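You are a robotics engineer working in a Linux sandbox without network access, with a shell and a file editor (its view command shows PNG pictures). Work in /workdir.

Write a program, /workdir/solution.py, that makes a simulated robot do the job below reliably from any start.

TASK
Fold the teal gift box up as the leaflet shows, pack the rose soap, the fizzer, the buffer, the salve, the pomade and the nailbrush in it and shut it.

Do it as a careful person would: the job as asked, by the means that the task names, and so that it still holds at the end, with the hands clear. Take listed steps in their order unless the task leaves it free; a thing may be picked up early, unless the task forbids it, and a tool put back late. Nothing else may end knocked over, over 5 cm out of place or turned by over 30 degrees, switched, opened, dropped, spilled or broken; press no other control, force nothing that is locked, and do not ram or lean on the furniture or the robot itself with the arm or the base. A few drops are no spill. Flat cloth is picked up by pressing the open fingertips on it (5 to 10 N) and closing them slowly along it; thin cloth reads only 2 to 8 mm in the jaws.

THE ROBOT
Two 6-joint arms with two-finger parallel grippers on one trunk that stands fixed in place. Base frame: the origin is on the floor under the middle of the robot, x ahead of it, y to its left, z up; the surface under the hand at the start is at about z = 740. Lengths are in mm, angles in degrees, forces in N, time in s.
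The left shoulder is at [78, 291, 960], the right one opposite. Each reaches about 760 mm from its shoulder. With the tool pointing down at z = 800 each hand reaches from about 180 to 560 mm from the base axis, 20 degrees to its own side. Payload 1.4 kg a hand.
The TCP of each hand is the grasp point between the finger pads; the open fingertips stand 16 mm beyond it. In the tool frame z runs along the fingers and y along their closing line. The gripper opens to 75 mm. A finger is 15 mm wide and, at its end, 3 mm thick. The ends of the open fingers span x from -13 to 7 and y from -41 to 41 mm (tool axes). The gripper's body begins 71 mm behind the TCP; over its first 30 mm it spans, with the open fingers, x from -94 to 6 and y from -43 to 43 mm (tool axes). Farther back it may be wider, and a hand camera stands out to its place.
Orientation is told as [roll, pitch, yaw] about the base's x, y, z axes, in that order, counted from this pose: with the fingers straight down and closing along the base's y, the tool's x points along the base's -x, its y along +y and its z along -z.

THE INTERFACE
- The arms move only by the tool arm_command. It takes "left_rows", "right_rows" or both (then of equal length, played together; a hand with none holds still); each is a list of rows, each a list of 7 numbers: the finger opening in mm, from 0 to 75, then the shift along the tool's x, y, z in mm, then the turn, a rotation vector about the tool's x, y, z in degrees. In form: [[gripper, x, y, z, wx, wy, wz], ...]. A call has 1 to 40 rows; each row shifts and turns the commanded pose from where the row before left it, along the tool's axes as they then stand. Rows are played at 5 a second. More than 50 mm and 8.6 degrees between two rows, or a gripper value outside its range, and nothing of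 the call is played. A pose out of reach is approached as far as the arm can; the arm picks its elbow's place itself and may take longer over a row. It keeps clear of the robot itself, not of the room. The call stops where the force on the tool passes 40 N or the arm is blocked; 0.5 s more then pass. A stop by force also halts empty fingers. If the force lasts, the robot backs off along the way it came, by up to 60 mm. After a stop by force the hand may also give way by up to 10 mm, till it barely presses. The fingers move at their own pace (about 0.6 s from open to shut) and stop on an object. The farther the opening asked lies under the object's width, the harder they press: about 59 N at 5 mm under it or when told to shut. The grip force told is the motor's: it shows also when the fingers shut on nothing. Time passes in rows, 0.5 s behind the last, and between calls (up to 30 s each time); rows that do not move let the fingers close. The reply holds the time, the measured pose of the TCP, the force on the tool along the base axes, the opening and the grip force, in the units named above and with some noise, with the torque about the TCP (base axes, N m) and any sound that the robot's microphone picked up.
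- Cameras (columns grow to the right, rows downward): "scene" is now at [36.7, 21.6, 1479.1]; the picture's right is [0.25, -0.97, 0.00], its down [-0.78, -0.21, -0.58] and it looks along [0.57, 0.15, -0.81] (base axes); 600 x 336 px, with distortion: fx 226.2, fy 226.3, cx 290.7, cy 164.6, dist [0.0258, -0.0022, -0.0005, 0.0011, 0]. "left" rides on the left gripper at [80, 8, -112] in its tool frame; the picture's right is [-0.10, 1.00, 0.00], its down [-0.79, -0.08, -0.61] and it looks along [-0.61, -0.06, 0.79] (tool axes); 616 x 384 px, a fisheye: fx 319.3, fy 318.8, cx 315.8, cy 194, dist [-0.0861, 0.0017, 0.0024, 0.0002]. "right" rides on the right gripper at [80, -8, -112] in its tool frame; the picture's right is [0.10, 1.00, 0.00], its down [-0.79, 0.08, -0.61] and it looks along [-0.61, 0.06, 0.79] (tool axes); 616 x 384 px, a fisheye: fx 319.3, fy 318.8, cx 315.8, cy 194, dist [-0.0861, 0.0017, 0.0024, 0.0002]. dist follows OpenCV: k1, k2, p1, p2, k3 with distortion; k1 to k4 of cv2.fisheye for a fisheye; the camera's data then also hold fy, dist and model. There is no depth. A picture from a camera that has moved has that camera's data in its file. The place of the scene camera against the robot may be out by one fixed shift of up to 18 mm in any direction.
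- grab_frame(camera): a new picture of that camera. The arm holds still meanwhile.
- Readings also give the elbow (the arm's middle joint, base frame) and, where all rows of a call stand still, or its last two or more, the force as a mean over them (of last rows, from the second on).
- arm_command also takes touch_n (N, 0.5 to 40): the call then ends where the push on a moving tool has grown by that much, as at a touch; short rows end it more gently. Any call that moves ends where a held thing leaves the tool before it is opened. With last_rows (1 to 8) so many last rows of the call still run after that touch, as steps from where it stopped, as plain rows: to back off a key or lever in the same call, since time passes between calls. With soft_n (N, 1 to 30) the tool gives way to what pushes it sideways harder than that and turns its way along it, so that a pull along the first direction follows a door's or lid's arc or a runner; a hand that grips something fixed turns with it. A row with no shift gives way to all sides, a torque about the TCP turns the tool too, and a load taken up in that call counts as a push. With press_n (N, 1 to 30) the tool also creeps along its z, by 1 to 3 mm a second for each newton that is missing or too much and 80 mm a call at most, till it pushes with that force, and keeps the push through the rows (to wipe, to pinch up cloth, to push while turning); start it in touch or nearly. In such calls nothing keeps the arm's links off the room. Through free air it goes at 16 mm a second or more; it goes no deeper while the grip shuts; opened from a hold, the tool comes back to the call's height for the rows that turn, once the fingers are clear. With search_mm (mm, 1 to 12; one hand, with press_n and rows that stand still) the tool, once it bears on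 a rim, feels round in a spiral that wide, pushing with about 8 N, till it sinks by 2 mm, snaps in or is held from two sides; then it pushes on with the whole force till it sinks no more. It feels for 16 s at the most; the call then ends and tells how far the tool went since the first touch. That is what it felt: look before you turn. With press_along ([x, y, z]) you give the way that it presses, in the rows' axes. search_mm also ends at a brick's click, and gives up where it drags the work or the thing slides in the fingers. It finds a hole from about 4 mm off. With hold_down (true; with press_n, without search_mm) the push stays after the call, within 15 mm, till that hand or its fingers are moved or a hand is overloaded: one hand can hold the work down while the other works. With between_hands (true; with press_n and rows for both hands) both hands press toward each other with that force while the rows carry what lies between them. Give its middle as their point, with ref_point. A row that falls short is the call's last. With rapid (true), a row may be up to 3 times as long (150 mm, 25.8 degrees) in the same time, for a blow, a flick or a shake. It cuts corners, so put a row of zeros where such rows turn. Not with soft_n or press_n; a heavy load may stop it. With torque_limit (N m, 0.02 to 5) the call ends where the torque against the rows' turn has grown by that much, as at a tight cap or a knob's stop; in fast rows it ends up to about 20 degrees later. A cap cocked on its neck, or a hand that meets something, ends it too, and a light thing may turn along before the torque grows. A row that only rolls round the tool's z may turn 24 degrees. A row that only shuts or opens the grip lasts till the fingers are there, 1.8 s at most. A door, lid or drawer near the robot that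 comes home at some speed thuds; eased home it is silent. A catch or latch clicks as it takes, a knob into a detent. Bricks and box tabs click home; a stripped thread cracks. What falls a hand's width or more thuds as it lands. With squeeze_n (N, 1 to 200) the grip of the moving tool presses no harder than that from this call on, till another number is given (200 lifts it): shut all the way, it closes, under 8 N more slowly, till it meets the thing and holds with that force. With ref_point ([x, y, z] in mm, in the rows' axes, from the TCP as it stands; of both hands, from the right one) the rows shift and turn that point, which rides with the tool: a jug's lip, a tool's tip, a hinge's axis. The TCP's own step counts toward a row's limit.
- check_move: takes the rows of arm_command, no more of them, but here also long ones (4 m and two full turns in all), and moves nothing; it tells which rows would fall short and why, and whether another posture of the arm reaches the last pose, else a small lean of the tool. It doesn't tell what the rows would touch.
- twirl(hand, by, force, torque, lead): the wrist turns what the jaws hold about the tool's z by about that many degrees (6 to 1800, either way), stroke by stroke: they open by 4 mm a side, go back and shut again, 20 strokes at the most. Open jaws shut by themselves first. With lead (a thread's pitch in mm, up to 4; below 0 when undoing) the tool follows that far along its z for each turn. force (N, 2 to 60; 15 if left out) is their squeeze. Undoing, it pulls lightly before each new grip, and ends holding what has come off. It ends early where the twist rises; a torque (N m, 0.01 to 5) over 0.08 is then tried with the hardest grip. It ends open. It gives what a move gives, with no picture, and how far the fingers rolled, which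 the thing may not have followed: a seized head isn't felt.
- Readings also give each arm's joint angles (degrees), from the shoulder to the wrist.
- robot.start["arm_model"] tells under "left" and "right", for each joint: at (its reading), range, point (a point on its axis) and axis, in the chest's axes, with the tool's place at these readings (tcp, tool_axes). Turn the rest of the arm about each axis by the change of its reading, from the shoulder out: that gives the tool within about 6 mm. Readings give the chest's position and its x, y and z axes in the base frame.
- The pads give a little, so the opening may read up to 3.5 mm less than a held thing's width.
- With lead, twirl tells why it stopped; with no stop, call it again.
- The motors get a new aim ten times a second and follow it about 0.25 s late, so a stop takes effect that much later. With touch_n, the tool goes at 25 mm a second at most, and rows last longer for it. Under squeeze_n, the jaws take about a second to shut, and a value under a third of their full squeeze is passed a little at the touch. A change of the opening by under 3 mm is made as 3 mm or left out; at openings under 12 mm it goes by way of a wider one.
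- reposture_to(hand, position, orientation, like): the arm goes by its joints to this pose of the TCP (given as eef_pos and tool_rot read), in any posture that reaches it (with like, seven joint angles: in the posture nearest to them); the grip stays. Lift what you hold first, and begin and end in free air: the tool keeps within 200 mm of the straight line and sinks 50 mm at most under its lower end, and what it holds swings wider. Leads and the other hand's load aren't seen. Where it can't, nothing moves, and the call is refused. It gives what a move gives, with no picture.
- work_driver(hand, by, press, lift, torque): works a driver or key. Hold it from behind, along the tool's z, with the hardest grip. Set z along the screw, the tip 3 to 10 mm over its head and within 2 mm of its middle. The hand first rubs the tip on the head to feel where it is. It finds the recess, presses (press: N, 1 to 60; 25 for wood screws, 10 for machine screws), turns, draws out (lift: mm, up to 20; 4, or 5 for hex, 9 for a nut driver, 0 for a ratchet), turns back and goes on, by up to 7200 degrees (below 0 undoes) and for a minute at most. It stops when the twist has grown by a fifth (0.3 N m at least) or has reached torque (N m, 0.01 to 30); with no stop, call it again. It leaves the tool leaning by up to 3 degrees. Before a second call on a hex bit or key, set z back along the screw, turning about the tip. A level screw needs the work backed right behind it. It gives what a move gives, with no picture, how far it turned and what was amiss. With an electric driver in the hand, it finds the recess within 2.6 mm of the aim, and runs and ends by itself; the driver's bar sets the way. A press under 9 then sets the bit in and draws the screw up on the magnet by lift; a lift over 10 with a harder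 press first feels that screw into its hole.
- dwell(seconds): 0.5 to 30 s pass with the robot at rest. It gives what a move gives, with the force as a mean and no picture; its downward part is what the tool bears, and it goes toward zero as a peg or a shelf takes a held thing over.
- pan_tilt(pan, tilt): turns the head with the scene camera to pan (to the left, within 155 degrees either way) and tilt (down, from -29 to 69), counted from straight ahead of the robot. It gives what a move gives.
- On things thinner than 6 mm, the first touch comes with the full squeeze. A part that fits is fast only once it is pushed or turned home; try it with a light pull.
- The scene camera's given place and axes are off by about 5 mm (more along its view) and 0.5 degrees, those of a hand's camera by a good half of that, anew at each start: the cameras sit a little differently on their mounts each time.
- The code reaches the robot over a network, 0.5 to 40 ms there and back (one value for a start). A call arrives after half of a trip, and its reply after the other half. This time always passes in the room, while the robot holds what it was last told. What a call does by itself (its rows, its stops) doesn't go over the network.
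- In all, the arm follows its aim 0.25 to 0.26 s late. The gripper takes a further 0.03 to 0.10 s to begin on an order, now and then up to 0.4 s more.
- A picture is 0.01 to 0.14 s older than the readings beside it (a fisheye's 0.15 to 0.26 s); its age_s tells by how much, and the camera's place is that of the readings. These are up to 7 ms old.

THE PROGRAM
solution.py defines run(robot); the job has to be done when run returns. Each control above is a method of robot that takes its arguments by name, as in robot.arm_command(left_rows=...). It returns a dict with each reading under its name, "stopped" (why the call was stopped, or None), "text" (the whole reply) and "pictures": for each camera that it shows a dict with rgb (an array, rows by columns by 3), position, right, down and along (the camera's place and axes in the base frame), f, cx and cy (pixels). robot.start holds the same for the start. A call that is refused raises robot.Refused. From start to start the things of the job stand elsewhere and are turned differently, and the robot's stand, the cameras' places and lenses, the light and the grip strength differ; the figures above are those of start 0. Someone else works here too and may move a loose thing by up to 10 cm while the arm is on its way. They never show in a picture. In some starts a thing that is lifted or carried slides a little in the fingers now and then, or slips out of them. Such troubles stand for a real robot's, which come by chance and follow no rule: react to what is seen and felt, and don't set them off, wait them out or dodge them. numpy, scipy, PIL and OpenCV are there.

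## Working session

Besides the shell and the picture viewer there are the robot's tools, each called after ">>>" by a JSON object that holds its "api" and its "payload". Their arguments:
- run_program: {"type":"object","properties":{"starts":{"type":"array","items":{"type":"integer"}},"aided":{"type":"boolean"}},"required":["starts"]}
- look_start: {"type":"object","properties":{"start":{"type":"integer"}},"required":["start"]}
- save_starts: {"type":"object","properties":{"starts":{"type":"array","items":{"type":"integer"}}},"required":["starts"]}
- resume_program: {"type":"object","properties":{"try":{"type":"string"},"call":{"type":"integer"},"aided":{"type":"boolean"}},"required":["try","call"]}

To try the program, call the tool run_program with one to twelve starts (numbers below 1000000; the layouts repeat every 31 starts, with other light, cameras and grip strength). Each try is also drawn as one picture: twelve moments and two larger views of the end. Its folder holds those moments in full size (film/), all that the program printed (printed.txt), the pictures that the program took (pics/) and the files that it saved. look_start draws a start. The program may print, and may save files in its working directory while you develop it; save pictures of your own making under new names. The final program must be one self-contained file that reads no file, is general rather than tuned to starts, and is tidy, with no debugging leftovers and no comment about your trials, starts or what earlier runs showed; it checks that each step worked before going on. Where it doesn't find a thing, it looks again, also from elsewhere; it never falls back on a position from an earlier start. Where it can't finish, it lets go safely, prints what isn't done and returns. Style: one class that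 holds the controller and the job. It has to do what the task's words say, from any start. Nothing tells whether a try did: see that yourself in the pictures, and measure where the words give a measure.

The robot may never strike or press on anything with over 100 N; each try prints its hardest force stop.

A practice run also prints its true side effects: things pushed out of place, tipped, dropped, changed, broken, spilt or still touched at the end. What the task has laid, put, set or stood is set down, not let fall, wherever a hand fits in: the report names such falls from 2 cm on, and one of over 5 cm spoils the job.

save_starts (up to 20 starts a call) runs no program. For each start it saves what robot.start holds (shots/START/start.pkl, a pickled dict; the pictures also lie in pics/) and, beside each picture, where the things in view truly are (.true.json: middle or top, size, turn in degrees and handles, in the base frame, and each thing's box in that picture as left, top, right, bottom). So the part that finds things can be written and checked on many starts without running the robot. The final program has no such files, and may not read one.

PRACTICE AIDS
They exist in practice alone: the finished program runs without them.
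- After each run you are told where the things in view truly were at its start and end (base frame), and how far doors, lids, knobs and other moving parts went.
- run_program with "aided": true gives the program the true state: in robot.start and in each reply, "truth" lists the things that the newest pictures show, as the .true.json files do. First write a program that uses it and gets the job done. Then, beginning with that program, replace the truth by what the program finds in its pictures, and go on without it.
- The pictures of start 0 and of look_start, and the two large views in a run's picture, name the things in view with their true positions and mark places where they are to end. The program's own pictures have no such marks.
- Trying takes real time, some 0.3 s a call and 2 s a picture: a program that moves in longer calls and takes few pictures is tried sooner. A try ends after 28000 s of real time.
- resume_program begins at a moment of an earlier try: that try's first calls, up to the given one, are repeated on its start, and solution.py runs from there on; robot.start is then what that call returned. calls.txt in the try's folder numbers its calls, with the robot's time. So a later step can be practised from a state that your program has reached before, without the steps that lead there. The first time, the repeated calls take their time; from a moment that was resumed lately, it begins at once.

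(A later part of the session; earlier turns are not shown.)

>>> {"api": "run_program", "payload": {"starts": [161,162,163,164,167,170,173,183,175,178,179,172], "aided": true}}

```text
start 161: the program ran to its end; ended at 2247 s after 1180 calls; force stops 0; side effects: none; picture: runs/092_start161/film.png
truly, at the start (base frame, mm): teal gift box middle [511.0, -12.0, 741.0], turned 39.0 degrees; rose soap middle [574.0, -257.0, 750.0], turned -83.0 degrees; teal gift box inside top [510.0, -11.0, 743.0], turned 39.0 degrees; fizzer middle [617.0, -390.0, 750.0], turned 33.0 degrees; buffer middle [708.0, 405.0, 750.0], turned -138.0 degrees; salve middle [491.0, -360.0, 749.0], turned 77.0 degrees; pomade middle [430.0, 360.0, 749.0], turned -123.0 degrees; nailbrush middle [607.0, 370.0, 750.0], turned -174.0 degrees; teal gift box left side middle [417.0, -88.0, 741.0], turned to 0.0 degrees (shut 90.0, open 0.0); teal gift box left back ear middle [351.0, -5.0, 741.0], turned to 0.0 degrees (shut 90.0, open 0.0); teal gift box left front ear middle [484.0, -172.0, 741.0], turned to -0.0 degrees (shut 90.0, open 0.0); teal gift box left lid wing middle [293.0, 83.0, 741.0], turned to 0.0 degrees (shut 90.0, open 0.0); teal gift box back wall middle [445.0, 71.0, 741.0], turned to -0.0 degrees (shut 90.0, open 0.0); teal gift box lid middle [382.0, 149.0, 741.0], turned to -0.0 degrees (shut 90.0, open 0.0); teal gift box front wall middle [578.0, -95.0, 741.0], turned to -0.0 degrees (shut 90.0, open 0.0); teal gift box wall top middle [595.0, -117.0, 741.0], turned to -0.0 degrees (shut 90.0, open 0.0)
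truly, at the end (base frame, mm): teal gift box middle [435.0, -81.0, 741.0], turned -1.0 degrees; teal gift box inside top [435.0, -80.0, 743.0], turned -1.0 degrees; buffer middle [493.0, -60.0, 753.0], turned 89.0 degrees; pomade middle [434.0, -52.0, 752.0], turned 147.0 degrees; nailbrush middle [379.0, -52.0, 753.0], turned 89.0 degrees; teal gift box left front ear middle [367.0, -159.0, 766.0], turned to 89.6 degrees (shut 90.0, open 0.0); teal gift box wall top middle [434.0, -160.0, 791.0], turned to 89.1 degrees (shut 90.0, open 0.0)
truly, parts that move: teal gift box left side turns from 90 (shut) to 0 (open) degrees: 0 at the start, 0 to 137.4 on the way, 89.5 at the end; teal gift box left back ear turns from 90 (shut) to 0 (open) degrees: 0 at the start, -5.7 to 172 on the way, 91.2 at the end; teal gift box left front ear turns from 90 (shut) to 0 (open) degrees: -0 at the start, -5.8 to 146.9 on the way, 89.6 at the end; teal gift box left lid wing turns from 90 (shut) to 0 (open) degrees: 0 at the start, 0 to 163.6 on the way, 93.1 at the end; teal gift box back wall turns from 90 (shut) to 0 (open) degrees: -0 at the start, -0.9 to 90.6 on the way, 88.4 at the end; teal gift box lid turns from 90 (shut) to 0 (open) degrees: -0 at the start, -0.6 to 93.4 on the way, 93.4 at the end; teal gift box front wall turns from 90 (shut) to 0 (open) degrees: -0 at the start, -1.4 to 92.7 on the way, 89.4 at the end; teal gift box wall top turns from 90 (shut) to 0 (open) degrees: -0 at the start, -0.1 to 90.6 on the way, 89.1 at the end
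DONE

start 162: the program ran to its end; ended at 2182 s after 1167 calls; force stops 2, the hardest at 40 N; side effects: none; picture: runs/092_start162/film.png
truly, at the start (base frame, mm): teal gift box middle [453.0, -171.0, 741.0], turned 4.0 degrees; rose soap middle [469.0, -539.0, 750.0], turned -176.0 degrees; teal gift box inside top [453.0, -169.0, 743.0], turned 4.0 degrees; fizzer middle [365.0, -419.0, 750.0], turned 22.0 degrees; buffer middle [492.0, 322.0, 750.0], turned 159.0 degrees; salve middle [614.0, -381.0, 749.0], turned 98.0 degrees; pomade middle [570.0, 241.0, 749.0], turned 159.0 degrees; nailbrush middle [403.0, 222.0, 750.0], turned -142.0 degrees; teal gift box left front ear middle [339.0, -286.0, 741.0], turned to -0.0 degrees (shut 90.0, open 0.0); teal gift box wall top middle [462.0, -305.0, 741.0], turned to -0.0 degrees (shut 90.0, open 0.0); teal gift box inner wall middle [464.0, -332.0, 741.0], turned to -0.0 degrees (shut 90.0, open 0.0); teal gift box front wall middle [460.0, -277.0, 741.0], turned to -0.0 degrees (shut 90.0, open 0.0); teal gift box left side middle [332.0, -179.0, 741.0], turned to 0.0 degrees (shut 90.0, open 0.0); teal gift box right front ear middle [581.0, -270.0, 741.0], turned to -0.0 degrees (shut 90.0, open 0.0); teal gift box left back ear middle [326.0, -74.0, 741.0], turned to 0.0 degrees (shut 90.0, open 0.0); teal gift box right side middle [574.0, -163.0, 741.0], turned to 0.0 degrees (shut 90.0, open 0.0)
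truly, at the end (base frame, mm): teal gift box middle [392.0, -78.0, 741.0], turned 0.0 degrees; teal gift box inside top [392.0, -76.0, 743.0], turned 0.0 degrees; buffer middle [444.0, -50.0, 753.0], turned 90.0 degrees; pomade middle [391.0, -46.0, 752.0], turned -52.0 degrees; nailbrush middle [334.0, -50.0, 753.0], turned 90.0 degrees; teal gift box left front ear middle [325.0, -156.0, 766.0], turned to 89.6 degrees (shut 90.0, open 0.0); teal gift box wall top middle [392.0, -156.0, 791.0], turned to 87.6 degrees (shut 90.0, open 0.0); teal gift box front wall middle [392.0, -159.0, 766.0], turned to 89.4 degrees (shut 90.0, open 0.0); teal gift box inner wall middle [392.0, -152.0, 767.0], turned to 91.6 degrees (shut 90.0, open 0.0)
truly, parts that move: teal gift box left front ear turns from 90 (shut) to 0 (open) degrees: -0 at the start, -0.3 to 147.4 on the way, 89.6 at the end; teal gift box wall top turns from 90 (shut) to 0 (open) degrees: -0 at the start, -0.5 to 89.1 on the way, 87.6 at the end; teal gift box inner wall turns from 90 (shut) to 0 (open) degrees: -0 at the start, -0 to 125 on the way, 91.6 at the end; teal gift box front wall turns from 90 (shut) to 0 (open) degrees: -0 at the start, -0.4 to 93.8 on the way, 89.4 at the end; teal gift box left side turns from 90 (shut) to 0 (open) degrees: 0 at the start, 0 to 134.5 on the way, 89.2 at the end; teal gift box right front ear turns from 90 (shut) to 0 (open) degrees: -0 at the start, -12.5 to 147 on the way, 89.6 at the end; teal gift box left back ear turns from 90 (shut) to 0 (open) degrees: 0 at the start, -0.3 to 172 on the way, 89.5 at the end; teal gift box right side turns from 90 (shut) to 0 (open) degrees: 0 at the start, 0 to 140.6 on the way, 89.2 at the end
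DONE 240 heed: force at 40 N (the readi; 286 heed: force at 40 N (the readi; 978 check_hold: the nailbrush is not hel

start 163: the program ran to its end; ended at 2160 s after 1112 calls; force stops 0; side effects: none; picture: runs/092_start163/film.png
truly, at the start (base frame, mm): teal gift box middle [361.0, -159.0, 741.0], turned 12.0 degrees; rose soap middle [417.0, -534.0, 750.0], turned -49.0 degrees; teal gift box inside top [360.0, -157.0, 743.0], turned 12.0 degrees; fizzer middle [476.0, -420.0, 750.0], turned 103.0 degrees; buffer middle [576.0, 133.0, 750.0], turned 14.0 degrees; salve middle [292.0, -421.0, 749.0], turned -53.0 degrees; pomade middle [491.0, 120.0, 749.0], turned 1.0 degrees; nailbrush middle [370.0, 280.0, 750.0], turned -53.0 degrees; teal gift box wall top middle [388.0, -290.0, 741.0], turned to -0.0 degrees (shut 90.0, open 0.0); teal gift box inner wall middle [393.0, -317.0, 741.0], turned to -0.0 degrees (shut 90.0, open 0.0); teal gift box front wall middle [382.0, -263.0, 741.0], turned to -0.0 degrees (shut 90.0, open 0.0); teal gift box left front ear middle [264.0, -288.0, 741.0], turned to -0.0 degrees (shut 90.0, open 0.0); teal gift box right front ear middle [501.0, -240.0, 741.0], turned to -0.0 degrees (shut 90.0, open 0.0); teal gift box left side middle [242.0, -183.0, 741.0], turned to 0.0 degrees (shut 90.0, open 0.0); teal gift box right side middle [479.0, -135.0, 741.0], turned to 0.0 degrees (shut 90.0, open 0.0); teal gift box lid flap middle [300.0, 139.0, 741.0], turned to 0.0 degrees (shut 90.0, open 0.0)
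truly, at the end (base frame, mm): teal gift box middle [387.0, -75.0, 741.0], turned 0.0 degrees; teal gift box inside top [387.0, -73.0, 743.0], turned 0.0 degrees; buffer middle [439.0, -47.0, 753.0], turned -89.0 degrees; pomade middle [382.0, -41.0, 752.0], turned -59.0 degrees; nailbrush middle [333.0, -52.0, 753.0], turned -91.0 degrees; teal gift box left front ear middle [320.0, -153.0, 766.0], turned to 89.6 degrees (shut 90.0, open 0.0); teal gift box wall top middle [387.0, -153.0, 791.0], turned to 87.8 degrees (shut 90.0, open 0.0); teal gift box front wall middle [387.0, -157.0, 766.0], turned to 89.4 degrees (shut 90.0, open 0.0); teal gift box inner wall middle [387.0, -150.0, 767.0], turned to 91.3 degrees (shut 90.0, open 0.0)
truly, parts that move: teal gift box wall top turns from 90 (shut) to 0 (open) degrees: -0 at the start, -0.5 to 89.3 on the way, 87.8 at the end; teal gift box inner wall turns from 90 (shut) to 0 (open) degrees: -0 at the start, -0 to 126 on the way, 91.3 at the end; teal gift box front wall turns from 90 (shut) to 0 (open) degrees: -0 at the start, -0.4 to 91.9 on the way, 89.4 at the end; teal gift box left front ear turns from 90 (shut) to 0 (open) degrees: -0 at the start, -0.2 to 147.1 on the way, 89.6 at the end; teal gift box right front ear turns from 90 (shut) to 0 (open) degrees: -0 at the start, -14.8 to 145.9 on the way, 89.6 at the end; teal gift box left side turns from 90 (shut) to 0 (open) degrees: 0 at the start, 0 to 134.3 on the way, 89.2 at the end; teal gift box right side turns from 90 (shut) to 0 (open) degrees: 0 at the start, 0 to 141.6 on the way, 89.3 at the end; teal gift box lid flap turns from 90 (shut) to 0 (open) degrees: 0 at the start, 0 to 106.7 on the way, 86.4 at the end
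DONE

start 164: the program ran to its end; ended at 2293 s after 1204 calls; force stops 0; side effects: none; picture: runs/092_start164/film.png
truly, at the start (base frame, mm): teal gift box middle [508.0, -153.0, 741.0], turned -10.0 degrees; rose soap middle [376.0, -388.0, 750.0], turned -158.0 degrees; teal gift box inside top [509.0, -151.0, 743.0], turned -10.0 degrees; fizzer middle [592.0, -390.0, 750.0], turned -36.0 degrees; buffer middle [524.0, 260.0, 750.0], turned -82.0 degrees; salve middle [492.0, -395.0, 749.0], turned 113.0 degrees; pomade middle [770.0, 147.0, 749.0], turned 130.0 degrees; nailbrush middle [405.0, 222.0, 750.0], turned 69.0 degrees; teal gift box left lid wing middle [436.0, 74.0, 741.0], turned to 0.0 degrees (shut 90.0, open 0.0); teal gift box left back ear middle [408.0, -28.0, 741.0], turned to 0.0 degrees (shut 90.0, open 0.0); teal gift box left side middle [389.0, -132.0, 741.0], turned to 0.0 degrees (shut 90.0, open 0.0); teal gift box lid middle [544.0, 52.0, 741.0], turned to 0.0 degrees (shut 90.0, open 0.0); teal gift box back wall middle [527.0, -48.0, 741.0], turned to -0.0 degrees (shut 90.0, open 0.0); teal gift box lid flap middle [561.0, 147.0, 741.0], turned to 0.0 degrees (shut 90.0, open 0.0); teal gift box left front ear middle [371.0, -237.0, 741.0], turned to -0.0 degrees (shut 90.0, open 0.0); teal gift box right lid wing middle [654.0, 35.0, 741.0], turned to 0.0 degrees (shut 90.0, open 0.0)
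truly, at the end (base frame, mm): teal gift box middle [436.0, -91.0, 741.0], turned -1.0 degrees; teal gift box inside top [436.0, -89.0, 743.0], turned -1.0 degrees; buffer middle [490.0, -67.0, 753.0], turned -91.0 degrees; pomade middle [432.0, -55.0, 752.0], turned 8.0 degrees; nailbrush middle [377.0, -61.0, 753.0], turned -91.0 degrees; teal gift box left front ear middle [368.0, -168.0, 766.0], turned to 89.6 degrees (shut 90.0, open 0.0); teal gift box wall top middle [435.0, -169.0, 791.0], turned to 89.1 degrees (shut 90.0, open 0.0); teal gift box front wall middle [435.0, -173.0, 766.0], turned to 89.4 degrees (shut 90.0, open 0.0)
truly, parts that move: teal gift box left lid wing turns from 90 (shut) to 0 (open) degrees: 0 at the start, 0 to 161.6 on the way, 90.5 at the end; teal gift box left back ear turns from 90 (shut) to 0 (open) degrees: 0 at the start, -5.8 to 172 on the way, 89.5 at the end; teal gift box left side turns from 90 (shut) to 0 (open) degrees: 0 at the start, 0 to 137.4 on the way, 89.3 at the end; teal gift box lid turns from 90 (shut) to 0 (open) degrees: 0 at the start, -0.5 to 94.6 on the way, 94.6 at the end; teal gift box back wall turns from 90 (shut) to 0 (open) degrees: -0 at the start, -0.3 to 90.6 on the way, 87.6 at the end; teal gift box lid flap turns from 90 (shut) to 0 (open) degrees: 0 at the start, 0 to 105.4 on the way, 85.1 at the end; teal gift box left front ear turns from 90 (shut) to 0 (open) degrees: -0 at the start, -5.9 to 145.6 on the way, 89.6 at the end; teal gift box right lid wing turns from 90 (shut) to 0 (open) degrees: 0 at the start, 0 to 166.2 on the way, 89.6 at the end
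DONE

start 167: the program ran to its end; ended at 2215 s after 1145 calls; force stops 0; side effects: none; picture: runs/092_start167/film.png
truly, at the start (base frame, mm): teal gift box middle [499.0, -114.0, 741.0], turned 19.0 degrees; rose soap middle [381.0, -390.0, 750.0], turned -98.0 degrees; teal gift box inside top [499.0, -113.0, 743.0], turned 19.0 degrees; fizzer middle [679.0, -433.0, 750.0], turned 132.0 degrees; buffer middle [654.0, 161.0, 750.0], turned 159.0 degrees; salve middle [331.0, -245.0, 749.0], turned 129.0 degrees; pomade middle [343.0, 252.0, 749.0], turned 152.0 degrees; nailbrush middle [443.0, 278.0, 750.0], turned 61.0 degrees; teal gift box left lid wing middle [327.0, 49.0, 741.0], turned to 0.0 degrees (shut 90.0, open 0.0); teal gift box left back ear middle [351.0, -53.0, 741.0], turned to 0.0 degrees (shut 90.0, open 0.0); teal gift box lid middle [433.0, 82.0, 741.0], turned to 0.0 degrees (shut 90.0, open 0.0); teal gift box lid flap middle [401.0, 173.0, 741.0], turned to 0.0 degrees (shut 90.0, open 0.0); teal gift box back wall middle [465.0, -14.0, 741.0], turned to -0.0 degrees (shut 90.0, open 0.0); teal gift box left side middle [385.0, -153.0, 741.0], turned to 0.0 degrees (shut 90.0, open 0.0); teal gift box right lid wing middle [537.0, 121.0, 741.0], turned to 0.0 degrees (shut 90.0, open 0.0); teal gift box left front ear middle [419.0, -255.0, 741.0], turned to -0.0 degrees (shut 90.0, open 0.0)
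truly, at the end (base frame, mm): teal gift box middle [391.0, -90.0, 741.0], turned 0.0 degrees; teal gift box inside top [391.0, -88.0, 743.0], turned 0.0 degrees; buffer middle [445.0, -63.0, 753.0], turned 89.0 degrees; pomade middle [386.0, -55.0, 752.0], turned 62.0 degrees; nailbrush middle [333.0, -63.0, 753.0], turned -91.0 degrees; teal gift box left front ear middle [323.0, -168.0, 766.0], turned to 89.6 degrees (shut 90.0, open 0.0); teal gift box wall top middle [391.0, -168.0, 791.0], turned to 87.6 degrees (shut 90.0, open 0.0); teal gift box front wall middle [391.0, -172.0, 766.0], turned to 89.4 degrees (shut 90.0, open 0.0); teal gift box inner wall middle [391.0, -165.0, 767.0], turned to 91.5 degrees (shut 90.0, open 0.0); teal gift box lid flap middle [391.0, -160.0, 767.0], turned to 85.9 degrees (shut 90.0, open 0.0)
truly, parts that move: teal gift box left lid wing turns from 90 (shut) to 0 (open) degrees: 0 at the start, 0 to 157.9 on the way, 89.6 at the end; teal gift box left back ear turns from 90 (shut) to 0 (open) degrees: 0 at the start, -5.5 to 172 on the way, 89.5 at the end; teal gift box lid turns from 90 (shut) to 0 (open) degrees: 0 at the start, -0.7 to 93.8 on the way, 93.8 at the end; teal gift box lid flap turns from 90 (shut) to 0 (open) degrees: 0 at the start, 0 to 101.5 on the way, 85.9 at the end; teal gift box back wall turns from 90 (shut) to 0 (open) degrees: -0 at the start, -1.1 to 90.6 on the way, 87.5 at the end; teal gift box left side turns from 90 (shut) to 0 (open) degrees: 0 at the start, 0 to 137.3 on the way, 89.2 at the end; teal gift box right lid wing turns from 90 (shut) to 0 (open) degrees: 0 at the start, 0 to 164 on the way, 91.8 at the end; teal gift box left front ear turns from 90 (shut) to 0 (open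) degrees: -0 at the start, -5.5 to 145.6 on the way, 89.6 at the end
DONE 148 inspect: the nailbrush is not whe

start 170: the program ran to its end; ended at 2211 s after 1143 calls; force stops 0; side effects: none; picture: runs/092_start170/film.png
truly, at the start (base frame, mm): teal gift box middle [507.0, -108.0, 741.0], turned 21.0 degrees; rose soap middle [477.0, -370.0, 750.0], turned 162.0 degrees; teal gift box inside top [506.0, -107.0, 743.0], turned 21.0 degrees; fizzer middle [460.0, -513.0, 750.0], turned -59.0 degrees; buffer middle [668.0, 202.0, 750.0], turned -6.0 degrees; salve middle [373.0, -285.0, 749.0], turned 79.0 degrees; pomade middle [461.0, 280.0, 749.0], turned -40.0 degrees; nailbrush middle [603.0, 295.0, 750.0], turned -92.0 degrees; teal gift box left side middle [394.0, -151.0, 741.0], turned to 0.0 degrees (shut 90.0, open 0.0); teal gift box left front ear middle [432.0, -252.0, 741.0], turned to -0.0 degrees (shut 90.0, open 0.0); teal gift box left back ear middle [357.0, -52.0, 741.0], turned to 0.0 degrees (shut 90.0, open 0.0); teal gift box front wall middle [544.0, -208.0, 741.0], turned to -0.0 degrees (shut 90.0, open 0.0); teal gift box wall top middle [554.0, -234.0, 741.0], turned to -0.0 degrees (shut 90.0, open 0.0); teal gift box inner wall middle [564.0, -260.0, 741.0], turned to -0.0 degrees (shut 90.0, open 0.0); teal gift box back wall middle [470.0, -9.0, 741.0], turned to -0.0 degrees (shut 90.0, open 0.0); teal gift box left lid wing middle [329.0, 50.0, 741.0], turned to 0.0 degrees (shut 90.0, open 0.0)
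truly, at the end (base frame, mm): teal gift box middle [432.0, -78.0, 741.0], turned 0.0 degrees; teal gift box inside top [432.0, -76.0, 743.0], turned 0.0 degrees; buffer middle [487.0, -50.0, 753.0], turned -91.0 degrees; pomade middle [431.0, -46.0, 752.0], turned -101.0 degrees; nailbrush middle [377.0, -49.0, 753.0], turned -91.0 degrees; teal gift box left front ear middle [365.0, -156.0, 766.0], turned to 89.6 degrees (shut 90.0, open 0.0); teal gift box wall top middle [432.0, -156.0, 791.0], turned to 88.1 degrees (shut 90.0, open 0.0); teal gift box front wall middle [432.0, -159.0, 766.0], turned to 89.4 degrees (shut 90.0, open 0.0)
truly, parts that move: teal gift box left side turns from 90 (shut) to 0 (open) degrees: 0 at the start, 0 to 138.9 on the way, 89.2 at the end; teal gift box left front ear turns from 90 (shut) to 0 (open) degrees: -0 at the start, -8.9 to 143.5 on the way, 89.6 at the end; teal gift box left back ear turns from 90 (shut) to 0 (open) degrees: 0 at the start, -8.9 to 172 on the way, 89.4 at the end; teal gift box front wall turns from 90 (shut) to 0 (open) degrees: -0 at the start, -6.2 to 92.4 on the way, 89.4 at the end; teal gift box wall top turns from 90 (shut) to 0 (open) degrees: -0 at the start, -0.4 to 89.5 on the way, 88.1 at the end; teal gift box inner wall turns from 90 (shut) to 0 (open) degrees: -0 at the start, -0 to 126.6 on the way, 91.1 at the end; teal gift box back wall turns from 90 (shut) to 0 (open) degrees: -0 at the start, -0.4 to 90.6 on the way, 87.5 at the end; teal gift box left lid wing turns from 90 (shut) to 0 (open) degrees: 0 at the start, 0 to 158.6 on the way, 89.8 at the end
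DONE

start 173: the program ran to its end; ended at 2385 s after 1243 calls; force stops 0; side effects: none; picture: runs/092_start173/film.png
truly, at the start (base frame, mm): teal gift box middle [476.0, -173.0, 741.0], turned 17.0 degrees; rose soap middle [574.0, -479.0, 750.0], turned -62.0 degrees; teal gift box inside top [475.0, -171.0, 743.0], turned 17.0 degrees; fizzer middle [415.0, -474.0, 750.0], turned -132.0 degrees; buffer middle [448.0, 196.0, 750.0], turned -174.0 degrees; salve middle [621.0, -406.0, 749.0], turned 91.0 degrees; pomade middle [629.0, 244.0, 749.0], turned -170.0 degrees; nailbrush middle [646.0, 65.0, 750.0], turned 131.0 degrees; teal gift box lid flap middle [389.0, 118.0, 741.0], turned to 0.0 degrees (shut 90.0, open 0.0); teal gift box left front ear middle [390.0, -310.0, 741.0], turned to -0.0 degrees (shut 90.0, open 0.0); teal gift box inner wall middle [522.0, -328.0, 741.0], turned to -0.0 degrees (shut 90.0, open 0.0); teal gift box wall top middle [514.0, -302.0, 741.0], turned to -0.0 degrees (shut 90.0, open 0.0)
truly, at the end (base frame, mm): teal gift box middle [436.0, -86.0, 741.0], turned -1.0 degrees; buffer middle [490.0, -64.0, 753.0], turned 90.0 degrees; pomade middle [434.0, -55.0, 752.0], turned 99.0 degrees; nailbrush middle [378.0, -60.0, 753.0], turned 90.0 degrees; teal gift box left front ear middle [367.0, -164.0, 766.0], turned to 89.6 degrees (shut 90.0, open 0.0); teal gift box wall top middle [435.0, -165.0, 791.0], turned to 88.1 degrees (shut 90.0, open 0.0)
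truly, parts that move: teal gift box lid flap turns from 90 (shut) to 0 (open) degrees: 0 at the start, 0 to 104.1 on the way, 86.2 at the end; teal gift box left front ear turns from 90 (shut) to 0 (open) degrees: -0 at the start, -8 to 145.9 on the way, 89.6 at the end; teal gift box inner wall turns from 90 (shut) to 0 (open) degrees: -0 at the start, -0 to 126.6 on the way, 91.1 at the end; teal gift box wall top turns from 90 (shut) to 0 (open) degrees: -0 at the start, -0.4 to 89.5 on the way, 88.1 at the end; teal gift box left side turns from 90 (shut) to 0 (open) degrees: 0 at the start, 0 to 138.4 on the way, 89.2 at the end; teal gift box front wall turns from 90 (shut) to 0 (open) degrees: -0 at the start, -1.6 to 92 on the way, 89.4 at the end; teal gift box lid turns from 90 (shut) to 0 (open) degrees: -0 at the start, -0.5 to 93.5 on the way, 93.5 at the end; teal gift box right lid wing turns from 90 (shut) to 0 (open) degrees: 0 at the start, 0 to 166.7 on the way, 94.5 at the end
DONE

start 183: the program ran to its end; ended at 2249 s after 1173 calls; force stops 0; side effects: none; picture: runs/092_start183/film.png
truly, at the start (base frame, mm): teal gift box middle [505.0, -15.0, 741.0], turned -159.0 degrees; rose soap middle [609.0, -392.0, 750.0], turned -147.0 degrees; teal gift box inside top [505.0, -16.0, 743.0], turned -159.0 degrees; fizzer middle [469.0, -455.0, 750.0], turned -122.0 degrees; buffer middle [633.0, 307.0, 750.0], turned 84.0 degrees; salve middle [478.0, -344.0, 749.0], turned -129.0 degrees; pomade middle [449.0, 242.0, 749.0], turned -97.0 degrees; nailbrush middle [456.0, 390.0, 750.0], turned -78.0 degrees; teal gift box right back ear middle [431.0, -157.0, 741.0], turned to 0.0 degrees (shut 90.0, open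 0.0); teal gift box right side middle [392.0, -59.0, 741.0], turned to 0.0 degrees (shut 90.0, open 0.0); teal gift box right lid wing middle [478.0, -251.0, 741.0], turned to 0.0 degrees (shut 90.0, open 0.0); teal gift box back wall middle [543.0, -114.0, 741.0], turned to -0.0 degrees (shut 90.0, open 0.0); teal gift box right front ear middle [353.0, 41.0, 741.0], turned to -0.0 degrees (shut 90.0, open 0.0); teal gift box lid middle [580.0, -208.0, 741.0], turned to 0.0 degrees (shut 90.0, open 0.0); teal gift box front wall middle [466.0, 84.0, 741.0], turned to -0.0 degrees (shut 90.0, open 0.0); teal gift box lid flap middle [615.0, -298.0, 741.0], turned to 0.0 degrees (shut 90.0, open 0.0)
truly, at the end (base frame, mm): teal gift box middle [426.0, 69.0, 741.0], turned -180.0 degrees; teal gift box inside top [426.0, 67.0, 743.0], turned -180.0 degrees; teal gift box wall top middle [426.0, 147.0, 791.0], turned to 88.1 degrees (shut 90.0, open 0.0)
truly, parts that move: teal gift box right back ear turns from 90 (shut) to 0 (open) degrees: 0 at the start, -7.6 to 172 on the way, 89.5 at the end; teal gift box right side turns from 90 (shut) to 0 (open) degrees: 0 at the start, 0 to 138.2 on the way, 89.2 at the end; teal gift box right lid wing turns from 90 (shut) to 0 (open) degrees: 0 at the start, 0 to 158.5 on the way, 90.3 at the end; teal gift box back wall turns from 90 (shut) to 0 (open) degrees: -0 at the start, -1.3 to 90.6 on the way, 87.5 at the end; teal gift box right front ear turns from 90 (shut) to 0 (open) degrees: -0 at the start, -7.6 to 145.2 on the way, 89.6 at the end; teal gift box lid turns from 90 (shut) to 0 (open) degrees: 0 at the start, -0.5 to 94 on the way, 94 at the end; teal gift box front wall turns from 90 (shut) to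 0 (open) degrees: -0 at the start, -1.8 to 92.8 on the way, 89.4 at the end; teal gift box lid flap turns from 90 (shut) to 0 (open) degrees: 0 at the start, 0 to 102.3 on the way, 85.7 at the end
DONE

start 175: the program ran to its end; ended at 2052 s after 1053 calls; force stops 0; side effects: none; picture: runs/092_start175/film.png
truly, at the start (base frame, mm): teal gift box middle [438.0, -115.0, 741.0], turned 24.0 degrees; rose soap middle [334.0, -404.0, 750.0], turned -77.0 degrees; teal gift box inside top [438.0, -113.0, 743.0], turned 24.0 degrees; fizzer middle [428.0, -369.0, 750.0], turned -168.0 degrees; buffer middle [549.0, 118.0, 750.0], turned 8.0 degrees; salve middle [296.0, -290.0, 749.0], turned -123.0 degrees; pomade middle [289.0, 243.0, 749.0], turned -172.0 degrees; nailbrush middle [328.0, 423.0, 750.0], turned 144.0 degrees; teal gift box left side middle [328.0, -165.0, 741.0], turned to 0.0 degrees (shut 90.0, open 0.0); teal gift box left front ear middle [373.0, -263.0, 741.0], turned to -0.0 degrees (shut 90.0, open 0.0); teal gift box left lid wing middle [250.0, 31.0, 741.0], turned to 0.0 degrees (shut 90.0, open 0.0); teal gift box left back ear middle [285.0, -69.0, 741.0], turned to 0.0 degrees (shut 90.0, open 0.0); teal gift box front wall middle [482.0, -212.0, 741.0], turned to -0.0 degrees (shut 90.0, open 0.0); teal gift box lid middle [353.0, 74.0, 741.0], turned to 0.0 degrees (shut 90.0, open 0.0); teal gift box lid flap middle [313.0, 162.0, 741.0], turned to 0.0 degrees (shut 90.0, open 0.0); teal gift box wall top middle [494.0, -237.0, 741.0], turned to -0.0 degrees (shut 90.0, open 0.0)
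truly, at the end (base frame, mm): teal gift box middle [377.0, -79.0, 741.0], turned 0.0 degrees; teal gift box inside top [377.0, -78.0, 743.0], turned 0.0 degrees; buffer middle [430.0, -54.0, 753.0], turned -90.0 degrees; pomade middle [376.0, -47.0, 752.0], turned -171.0 degrees; nailbrush middle [319.0, -50.0, 753.0], turned 90.0 degrees; teal gift box left front ear middle [310.0, -158.0, 766.0], turned to 89.6 degrees (shut 90.0, open 0.0); teal gift box wall top middle [377.0, -158.0, 791.0], turned to 88.6 degrees (shut 90.0, open 0.0); teal gift box front wall middle [377.0, -161.0, 766.0], turned to 89.4 degrees (shut 90.0, open 0.0); teal gift box inner wall middle [377.0, -154.0, 767.0], turned to 90.5 degrees (shut 90.0, open 0.0)
truly, parts that move: teal gift box left side turns from 90 (shut) to 0 (open) degrees: 0 at the start, 0 to 136.6 on the way, 89.3 at the end; teal gift box left front ear turns from 90 (shut) to 0 (open) degrees: -0 at the start, -4.3 to 145.5 on the way, 89.6 at the end; teal gift box left lid wing turns from 90 (shut) to 0 (open) degrees: 0 at the start, 0 to 164.5 on the way, 89.5 at the end; teal gift box left back ear turns from 90 (shut) to 0 (open) degrees: 0 at the start, -4.3 to 172 on the way, 89.5 at the end; teal gift box front wall turns from 90 (shut) to 0 (open) degrees: -0 at the start, -0.8 to 91.5 on the way, 89.4 at the end; teal gift box lid turns from 90 (shut) to 0 (open) degrees: 0 at the start, -0.5 to 94.5 on the way, 94.5 at the end; teal gift box lid flap turns from 90 (shut) to 0 (open) degrees: 0 at the start, 0 to 101.9 on the way, 85.2 at the end; teal gift box wall top turns from 90 (shut) to 0 (open) degrees: -0 at the start, -0.8 to 90 on the way, 88.6 at the end
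DONE

start 178: the program ran to its end; ended at 2072 s after 1093 calls; force stops 0; side effects: none; picture: runs/092_start178/film.png
truly, at the start (base frame, mm): teal gift box middle [322.0, -19.0, 741.0], turned -17.0 degrees; rose soap middle [451.0, -259.0, 750.0], turned -160.0 degrees; teal gift box inside top [322.0, -17.0, 743.0], turned -17.0 degrees; fizzer middle [342.0, -286.0, 750.0], turned 41.0 degrees; buffer middle [554.0, 273.0, 750.0], turned 144.0 degrees; salve middle [539.0, -29.0, 749.0], turned -43.0 degrees; pomade middle [429.0, 356.0, 749.0], turned -35.0 degrees; nailbrush middle [518.0, 419.0, 750.0], turned -116.0 degrees; teal gift box lid middle [383.0, 179.0, 741.0], turned to 0.0 degrees (shut 90.0, open 0.0); teal gift box left lid wing middle [278.0, 215.0, 741.0], turned to 0.0 degrees (shut 90.0, open 0.0); teal gift box back wall middle [353.0, 83.0, 741.0], turned to -0.0 degrees (shut 90.0, open 0.0); teal gift box lid flap middle [411.0, 272.0, 741.0], turned to 0.0 degrees (shut 90.0, open 0.0); teal gift box left back ear middle [237.0, 118.0, 741.0], turned to 0.0 degrees (shut 90.0, open 0.0); teal gift box right lid wing middle [490.0, 150.0, 741.0], turned to 0.0 degrees (shut 90.0, open 0.0); teal gift box right back ear middle [469.0, 47.0, 741.0], turned to 0.0 degrees (shut 90.0, open 0.0); teal gift box front wall middle [291.0, -120.0, 741.0], turned to -0.0 degrees (shut 90.0, open 0.0)
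truly, at the end (base frame, mm): teal gift box middle [389.0, -84.0, 741.0], turned 0.0 degrees; teal gift box inside top [389.0, -83.0, 743.0], turned 0.0 degrees; buffer middle [441.0, -61.0, 753.0], turned 90.0 degrees; pomade middle [385.0, -55.0, 752.0], turned -125.0 degrees; nailbrush middle [332.0, -61.0, 753.0], turned 90.0 degrees; teal gift box left front ear middle [323.0, -163.0, 766.0], turned to 89.6 degrees (shut 90.0, open 0.0); teal gift box wall top middle [390.0, -163.0, 791.0], turned to 87.4 degrees (shut 90.0, open 0.0); teal gift box front wall middle [390.0, -166.0, 766.0], turned to 89.4 degrees (shut 90.0, open 0.0); teal gift box inner wall middle [390.0, -159.0, 767.0], turned to 91.8 degrees (shut 90.0, open 0.0); teal gift box lid flap middle [390.0, -154.0, 766.0], turned to 85.5 degrees (shut 90.0, open 0.0)
truly, parts that move: teal gift box lid turns from 90 (shut) to 0 (open) degrees: 0 at the start, -0.7 to 94.2 on the way, 94.2 at the end; teal gift box left lid wing turns from 90 (shut) to 0 (open) degrees: 0 at the start, 0 to 163.3 on the way, 92.8 at the end; teal gift box back wall turns from 90 (shut) to 0 (open) degrees: -0 at the start, -0.5 to 90.6 on the way, 87.6 at the end; teal gift box lid flap turns from 90 (shut) to 0 (open) degrees: 0 at the start, 0 to 109.1 on the way, 85.5 at the end; teal gift box left back ear turns from 90 (shut) to 0 (open) degrees: 0 at the start, -10.4 to 172 on the way, 89.6 at the end; teal gift box right lid wing turns from 90 (shut) to 0 (open) degrees: 0 at the start, 0 to 165.9 on the way, 94.2 at the end; teal gift box right back ear turns from 90 (shut) to 0 (open) degrees: 0 at the start, -5.8 to 172 on the way, 89.6 at the end; teal gift box front wall turns from 90 (shut) to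 0 (open) degrees: -0 at the start, -0.6 to 92.7 on the way, 89.4 at the end
DONE

start 179: the program ran to its end; ended at 2100 s after 1102 calls; force stops 0; side effects: none; picture: runs/092_start179/film.png
truly, at the start (base frame, mm): teal gift box middle [404.0, 72.0, 741.0], turned -5.0 degrees; rose soap middle [390.0, -272.0, 750.0], turned -134.0 degrees; teal gift box inside top [404.0, 73.0, 743.0], turned -5.0 degrees; fizzer middle [567.0, -234.0, 750.0], turned -69.0 degrees; buffer middle [424.0, 445.0, 750.0], turned -84.0 degrees; salve middle [597.0, -309.0, 749.0], turned 41.0 degrees; pomade middle [527.0, 454.0, 749.0], turned -145.0 degrees; nailbrush middle [358.0, 488.0, 750.0], turned 63.0 degrees; teal gift box left back ear middle [293.0, 188.0, 741.0], turned to 0.0 degrees (shut 90.0, open 0.0); teal gift box back wall middle [413.0, 177.0, 741.0], turned to -0.0 degrees (shut 90.0, open 0.0); teal gift box left lid wing middle [312.0, 291.0, 741.0], turned to 0.0 degrees (shut 90.0, open 0.0); teal gift box lid middle [423.0, 278.0, 741.0], turned to 0.0 degrees (shut 90.0, open 0.0); teal gift box left side middle [283.0, 82.0, 741.0], turned to 0.0 degrees (shut 90.0, open 0.0); teal gift box right back ear middle [534.0, 166.0, 741.0], turned to 0.0 degrees (shut 90.0, open 0.0); teal gift box lid flap middle [431.0, 374.0, 741.0], turned to 0.0 degrees (shut 90.0, open 0.0); teal gift box right lid wing middle [533.0, 271.0, 741.0], turned to 0.0 degrees (shut 90.0, open 0.0)
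truly, at the end (base frame, mm): teal gift box middle [395.0, -83.0, 741.0], turned -1.0 degrees; teal gift box inside top [395.0, -81.0, 743.0], turned -1.0 degrees; buffer middle [450.0, -58.0, 753.0], turned 88.0 degrees; pomade middle [394.0, -52.0, 752.0], turned -175.0 degrees; nailbrush middle [339.0, -54.0, 753.0], turned -92.0 degrees; teal gift box left front ear middle [326.0, -160.0, 766.0], turned to 89.6 degrees (shut 90.0, open 0.0); teal gift box wall top middle [393.0, -162.0, 791.0], turned to 88.3 degrees (shut 90.0, open 0.0); teal gift box front wall middle [393.0, -165.0, 766.0], turned to 89.4 degrees (shut 90.0, open 0.0); teal gift box inner wall middle [393.0, -158.0, 767.0], turned to 90.9 degrees (shut 90.0, open 0.0); teal gift box lid flap middle [394.0, -153.0, 768.0], turned to 86.4 degrees (shut 90.0, open 0.0)
truly, parts that move: teal gift box left back ear turns from 90 (shut) to 0 (open) degrees: 0 at the start, 0 to 172 on the way, 89.5 at the end; teal gift box back wall turns from 90 (shut) to 0 (open) degrees: -0 at the start, -0.8 to 90.6 on the way, 87.5 at the end; teal gift box left lid wing turns from 90 (shut) to 0 (open) degrees: 0 at the start, 0 to 160.2 on the way, 90.4 at the end; teal gift box lid turns from 90 (shut) to 0 (open) degrees: 0 at the start, -0.7 to 93.3 on the way, 93.3 at the end; teal gift box left side turns from 90 (shut) to 0 (open) degrees: 0 at the start, 0 to 131.2 on the way, 89.2 at the end; teal gift box right back ear turns from 90 (shut) to 0 (open) degrees: 0 at the start, -26.6 to 172 on the way, 89.5 at the end; teal gift box lid flap turns from 90 (shut) to 0 (open) degrees: 0 at the start, 0 to 102.8 on the way, 86.4 at the end; teal gift box right lid wing turns from 90 (shut) to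 0 (open) degrees: 0 at the start, 0 to 162 on the way, 88.4 at the end
DONE

start 172: the program ran to its end; ended at 619 s after 437 calls; force stops 0; side effects: none; picture: runs/092_start172/film.png
truly, at the start (base frame, mm): teal gift box middle [460.0, -58.0, 741.0], turned -9.0 degrees; rose soap middle [344.0, -332.0, 750.0], turned 90.0 degrees; teal gift box inside top [460.0, -56.0, 743.0], turned -9.0 degrees; fizzer middle [609.0, -259.0, 750.0], turned 14.0 degrees; buffer middle [435.0, 316.0, 750.0], turned -31.0 degrees; salve middle [548.0, -398.0, 749.0], turned -157.0 degrees; pomade middle [750.0, 245.0, 749.0], turned -99.0 degrees; nailbrush middle [309.0, 229.0, 750.0], turned 114.0 degrees; teal gift box left back ear middle [357.0, 65.0, 741.0], turned to 0.0 degrees (shut 90.0, open 0.0); teal gift box left lid wing middle [383.0, 167.0, 741.0], turned to 0.0 degrees (shut 90.0, open 0.0); teal gift box left side middle [340.0, -39.0, 741.0], turned to 0.0 degrees (shut 90.0, open 0.0); teal gift box back wall middle [477.0, 47.0, 741.0], turned to -0.0 degrees (shut 90.0, open 0.0); teal gift box lid middle [492.0, 147.0, 741.0], turned to 0.0 degrees (shut 90.0, open 0.0); teal gift box lid flap middle [507.0, 242.0, 741.0], turned to 0.0 degrees (shut 90.0, open 0.0); teal gift box left front ear middle [324.0, -145.0, 741.0], turned to -0.0 degrees (shut 90.0, open 0.0); teal gift box right back ear middle [596.0, 28.0, 741.0], turned to 0.0 degrees (shut 90.0, open 0.0)
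truly, at the end (base frame, mm): 
truly, parts that move: teal gift box left back ear turns from 90 (shut) to 0 (open) degrees: 0 at the start, 0 to 0 on the way, 0 at the end; teal gift box left lid wing turns from 90 (shut) to 0 (open) degrees: 0 at the start, 0 to 0 on the way, 0 at the end; teal gift box left side turns from 90 (shut) to 0 (open) degrees: 0 at the start, 0 to 0 on the way, 0 at the end; teal gift box back wall turns from 90 (shut) to 0 (open) degrees: -0 at the start, -0 to -0 on the way, -0 at the end; teal gift box lid turns from 90 (shut) to 0 (open) degrees: 0 at the start, 0 to 0 on the way, 0 at the end; teal gift box lid flap turns from 90 (shut) to 0 (open) degrees: 0 at the start, 0 to 0 on the way, 0 at the end; teal gift box left front ear turns from 90 (shut) to 0 (open) degrees: -0 at the start, -0 to -0 on the way, -0 at the end; teal gift box right back ear turns from 90 (shut) to 0 (open) degrees: 0 at the start, 0 to 0 on the way, 0 at the end
FAILED in clear_table 437 AssertionError('gave up') 248 clear_table: the pomade cannot be fou; 271 clear_table: the pomade cannot be fou; 294 clear_table: the pomade cannot be fou; 317 clear_table: the pomade cannot be fou; 340 clear_table: the pomade cannot be fou; 363 clear_table: the pomade cannot be fou; 386 clear_table: the pomade cannot be fou; 409 clear_table: the pomade cannot be fou
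```

```bash
cd /workdir && cp -r src bak_092; sed -n '/== clear_table/,$p' runs/092_start172/trace.txt | grep -E "items|RAKE|\[|MISHAP" | cut -c1-200 | head -24; echo; sed -n '/== clear_table/,/== far/p' runs/091_start141/trace.txt | grep -E "items|RAKE" | cut -c1-200; cat src/a_items.py
```

```text
== clear_table 89 items 92 edge270 ros-1+1/-2 fiz+0+1/2 sal+1-0 pom-1-1 buf+1+1/-1 nai-0-1/-2
 [95 l 0.73 nai+2-0/2] z-3 p-4 g27/28 f12 z-0 [118 l 0.77 nai+2-2/-2]
 items 122 edge270 ros-1+1/-2 fiz+0+1/2 sal+1-0 pom-1-1 buf+1+1/-1 nai-2-1/2
 [125 l 0.70 buf+1-1/-1] z-3 p8 g24/24 f12 z-1 [147 l 0.68 buf+2-1/0]
 items 151 edge270 ros-1+1/-2 fiz+0+1/2 sal+1+1 pom-1-1 buf+1+1/0 nai-2-2/2
 [154 r 0.62 sal+1+2] z-1 p8 g35/36 f14 z+6 [175 r 0.61 sal+2+2]
 items 179 edge270 ros-1+2/-2 fiz+0+1/2 sal+0+1 pom-1-1 buf+1+1/0 nai-2-2/2
 [182 r 0.71 fiz-1+2/0] z+1 p20 g36/36 f12 z+7 [205 r 0.76 fiz-2+2/-1]
 items 209 edge270 ros-1+1/-2 fiz-2+1/-1 sal+0-0 pom-1-1 buf+1+1/0 nai-2-1/2
 RAKE pomade [740.6 247.7]
 [212 l 0.79 pom+1-5] z-3 items 224 edge270 ros-1+1/-2 fiz-1+0/-1 sal+1-0 pom-0-1 buf+1+1/0 nai-2-1/2
 RAKE pomade [740.6 247.7]
 [227 l 0.78 pom+1-4] z-2 items 248 edge270 ros-1+1/-2 fiz-2+1/-1 sal+0-0 pomade MISSING buf+1+1/0 nai-2-2/2
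 MISHAP 248 the pomade cannot be found [('clear_table', 1936)]
 F452,-55/-9 items 271 edge270 ros-1+2/-2 fiz-2+1/-1 sal+1+0 pomade MISSING buf+1+1/0 nai-3-2/2
 MISHAP 271 the pomade cannot be found [('clear_table', 1936)]
 F452,-55/-9 items 294 edge270 ros-2+2/-2 fiz-2+1/-1 sal+1+0 pomade MISSING buf+1+1/0 nai-2-1/2
 MISHAP 294 the pomade cannot be found [('clear_table', 1936)]
 F452,-55/-9 items 317 edge270 ros-1+2/-2 fiz-2+0/-1 sal+1+0 pomade MISSING buf+1+1/0 nai-2-1/2
 MISHAP 317 the pomade cannot be found [('clear_table', 1936)]
 F452,-55/-9 items 340 edge270 ros-2+2/-2 fiz-1+0/-1 sal+1+0 pomade MISSING buf+1+1/0 nai-2-1/2
 MISHAP 340 the pomade cannot be found [('clear_table', 1936)]
 F452,-55/-9 items 363 edge270 ros-1+2/-2 fiz-2+1/-1 sal+0-0 pomade MISSING buf+1+1/0 nai-3-2/2
 MISHAP 363 the pomade cannot be found [('clear_table', 1936)]

== clear_table 90 items 93 edge280 ros+1-1/-2 fiz+5+1/8 sal+6-3 pom-2+3 buf-4+2/-1 nai-4-4/-2
 items 120 edge280 ros+2-1/-2 fiz+4+1/2 sal+5-2 pom-2+3 buf-4+2/-1 nai-6-2/-2
 items 148 edge280 ros+2-1/-2 fiz+4+1/2 sal+5-2 pom-2+3 buf-3+2/-4 nai-5-2/2
 items 173 edge280 ros+2-1/-2 fiz+4+1/8 sal+5-0 pom-2+3 buf-3+2/-4 nai-6-2/-2
 items 200 edge280 ros+2-1/-2 fiz+4-1/5 sal+5-0 pom-1+4 buf-3+2/-4 nai-6-2/2
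 RAKE pomade [749.5 267. ]
 [203 l 0.82 pom-2-1] z-1 items 215 edge280 ros+1-1/-2 fiz+4-1/5 sal+5-1 pom-0+5 buf-3+2/-4 nai-5-2/2
 RAKE pomade [748.  268.5]
 [218 l 0.81 pom-2-1] z-1 items 233 edge280 ros+2-1/-2 fiz+4-1/5 sal+5-0 pom+4+4 TILT85 buf-3+2/-4 nai-5-2/2
 RAKE pomade [730.1 276. ]
 [236 l 0.63 pom+5+2 TILT85] z-16 items 246 edge280 ros+2-1/-2 fiz+4-1/5 sal+5-1 pom+0+3 buf-3+2/-4 nai-6-2/-2
 items 275 edge280 ros+2-1/-2 fiz+3-1/5 sal+5-1 pom-5-0 buf-3+2/-4 nai-6-2/-2

def top_view(view, cells, z):
    """A picture as a map of the plane at height z; rows run along x, columns along y.

    Gives the logarithm of the colours, where the map is teal, and where it is in sight.
    """
    points = np.dstack([cells, np.full(cells.shape[:2], z)])
    pixels = project(view, points)
    seen = np.array([unhidden(view, row) for row in unit(points - view.eye)])
    return np.log(sample(view.rgb, pixels) + 8), sample(view.teal, pixels) > 0.5, seen


def disc(width):
    return cv2.getStructuringElement(cv2.MORPH_ELLIPSE, (width | 1, width | 1))


def grown(mask, by):
    return cv2.dilate(np.uint8(mask), disc(2 * by)) > 0


def wide_parts(mask, width):
    return cv2.morphologyEx(np.uint8(mask), cv2.MORPH_OPEN, disc(width)) > 0


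def blurred(image, width):
    return cv2.GaussianBlur(np.float32(image), (0, 0), width)


def front_edge(light, usable):
    """The x of the last straight step in brightness before the table's middle."""
    step = np.ma.masked_array(light[4:] - light[:-4], ~(usable[4:] & usable[:-4]))
    step = step[:110, abs(MAP[0, :, 1]) < 420]
    strength = np.where(step.count(1) > 40, abs(np.ma.median(step, 1)).filled(0), 1.0)
    last = np.flatnonzero(np.r_[True, strength[1:] > 0.1])[-1]
    first = max(last - 4, 0)
    return MAP[first + strength[first : last + 1].argmax() + 2, 0, 0]


def survey(view):
    """The table's extent and front edge, the leaflet's stand, and small things that stand out."""
    colour, teal, seen = top_view(view, MAP, TABLE)
    soft = blurred(colour, 1.6)
    hue = soft - soft.mean(2, keepdims=True)
    smooth = np.linalg.norm(np.gradient(soft, axis=(0, 1)), axis=(0, 3)) < 0.035
    light = colour.mean(2)
    edge = front_edge(light, seen & ~grown(teal, 3))
    middle = (abs(MAP - [edge + 170, 0]) < [130, 450]).all(2) & seen & ~teal
    plain = seen & smooth & (np.linalg.norm(hue - np.median(hue[middle], 0), axis=2) < 0.07)
    plain &= (MAP[..., 0] > edge) & (abs(light - np.median(light[middle])) < 0.35)
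    count, labels = cv2.connectedComponents(np.uint8(wide_parts(plain, 7)), connectivity=4)
    bare = (np.bincount(labels[middle], minlength=count)[labels] > 500) & (labels > 0)
    if not bare.any():
        raise RuntimeError("the table cannot be made out")
    hull = cv2.convexHull(cv2.findNonZero(np.uint8(bare)))
    top = cv2.fillConvexPoly(np.zeros(bare.shape, np.uint8), hull, 1) > 0
    box = grown(grown(wide_parts(teal, 13), 12) & teal, 3)
    stand = grown(wide_parts(top & seen & ~bare & ~grown(wide_parts(teal, 41), 25), 37), 1)
    known = grown(top, 4) & seen & ~box & ~stand
    ground = blurred(colour * bare[..., None], 10) / (blurred(bare, 10)[..., None] + 1e-9)
    contrast = np.where(known[..., None], np.exp(colour - ground) - 1, 0)
    detail = abs(colour - blurred(colour, 2)).mean(2) * known
    strength = blurred(np.minimum(3 * contrast.std(2) + detail, 0.35), 5)
    peaks = (strength == cv2.dilate(strength, disc(21))) & (strength > 0.07)
    r, g, b = blurred(contrast, 3.6)[peaks].T
    rays = unit(np.column_stack([MAP[peaks], np.full(len(r), TABLE)]) - view.eye)
    return SimpleNamespace(
        room=MAP[::4, ::4][~grown(~top, 14)[::4, ::4]],
        edge=edge,
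        stand=MAP[stand & ~np.roll(stand, 1, 0) & (MAP[..., 0] > 520)],
        spots=at_height(view, rays, TABLE + 11)[:, :2],
        looks=np.column_stack([(r + g + b) / 3, r - g, b - g, strength[peaks]]),
    )


def item_outline(item, yaw):
    """Corners of an item's footprint about its middle."""
    if item.round:
        angles = np.arange(0, 360, 15)
        return np.column_stack([cos(angles), sin(angles)]) * item.width / 2
    corners = np.array([(1, 1), (-1, 1), (-1, -1), (1, -1)]) * [item.length, item.width] / 2
    return corners @ turn(yaw * EZ)[:2, :2].T


def item_distance(item, points):
    """How far points of the table are from an item's footprint."""
    offsets = points[..., :2] - item.spot
    if item.round:
        return np.linalg.norm(offsets, axis=-1) - item.width / 2
    local = offsets @ turn(item.yaw * EZ)[:2, :2]
    return (abs(local) - [item.length / 2, item.width / 2]).max(-1)


def fit_item(view, item, spot, others, edge, boxed):
    """Match an item's silhouette near a spot.  Gives how well it stands out, its place and yaw."""

    def filled(points):
        hull = cv2.convexHull(np.int32((points[:, ::-1] + 60) * 16))
        return cv2.fillConvexPoly(np.zeros((121, 121), np.float32), hull, 1, shift=4)

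    for reach in (32, 5):
        cells = spot + np.dstack(np.mgrid[-90:91, -90:91])
        colour, teal, seen = top_view(view, cells, TABLE + item.height)
        known = seen & ~grown(teal, 3) & (cells[..., 0] > edge + 4)
        ground = np.median(colour[known | (known.mean() < (0.4 if boxed else 0.1))], 0)
        for other in others:
            known &= item_distance(other, cells) > 3
        hue = (blurred(colour, 1) - ground).std(2)
        detail = blurred(abs(blurred(colour, 0.7) - blurred(colour, 2.5)).mean(2), 1.5)
        strength = np.float32(np.minimum(10 * hue + 5 * detail, 1) * known)
        down = item.height / (view.eye[2] - TABLE)
        matches = []
        for yaw in range(0, 1 if item.round else 180, 4):
            corners = item_outline(item, yaw)
            body = filled(np.vstack([corners, corners + (view.eye[:2] - spot - corners) * down]))
            inner, ring = body + filled(corners), grown(body, 6) - body
            score = cv2.filter2D(strength, -1, inner / inner.sum() - ring / ring.sum())
            score[abs(cells - spot).max(2) > reach] = -1
            matches.append((score.max(), cells.reshape(-1, 2)[score.argmax()], yaw))
        score, spot, yaw = max(matches, key=lambda match: match[0])
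    return score, spot, yaw
```

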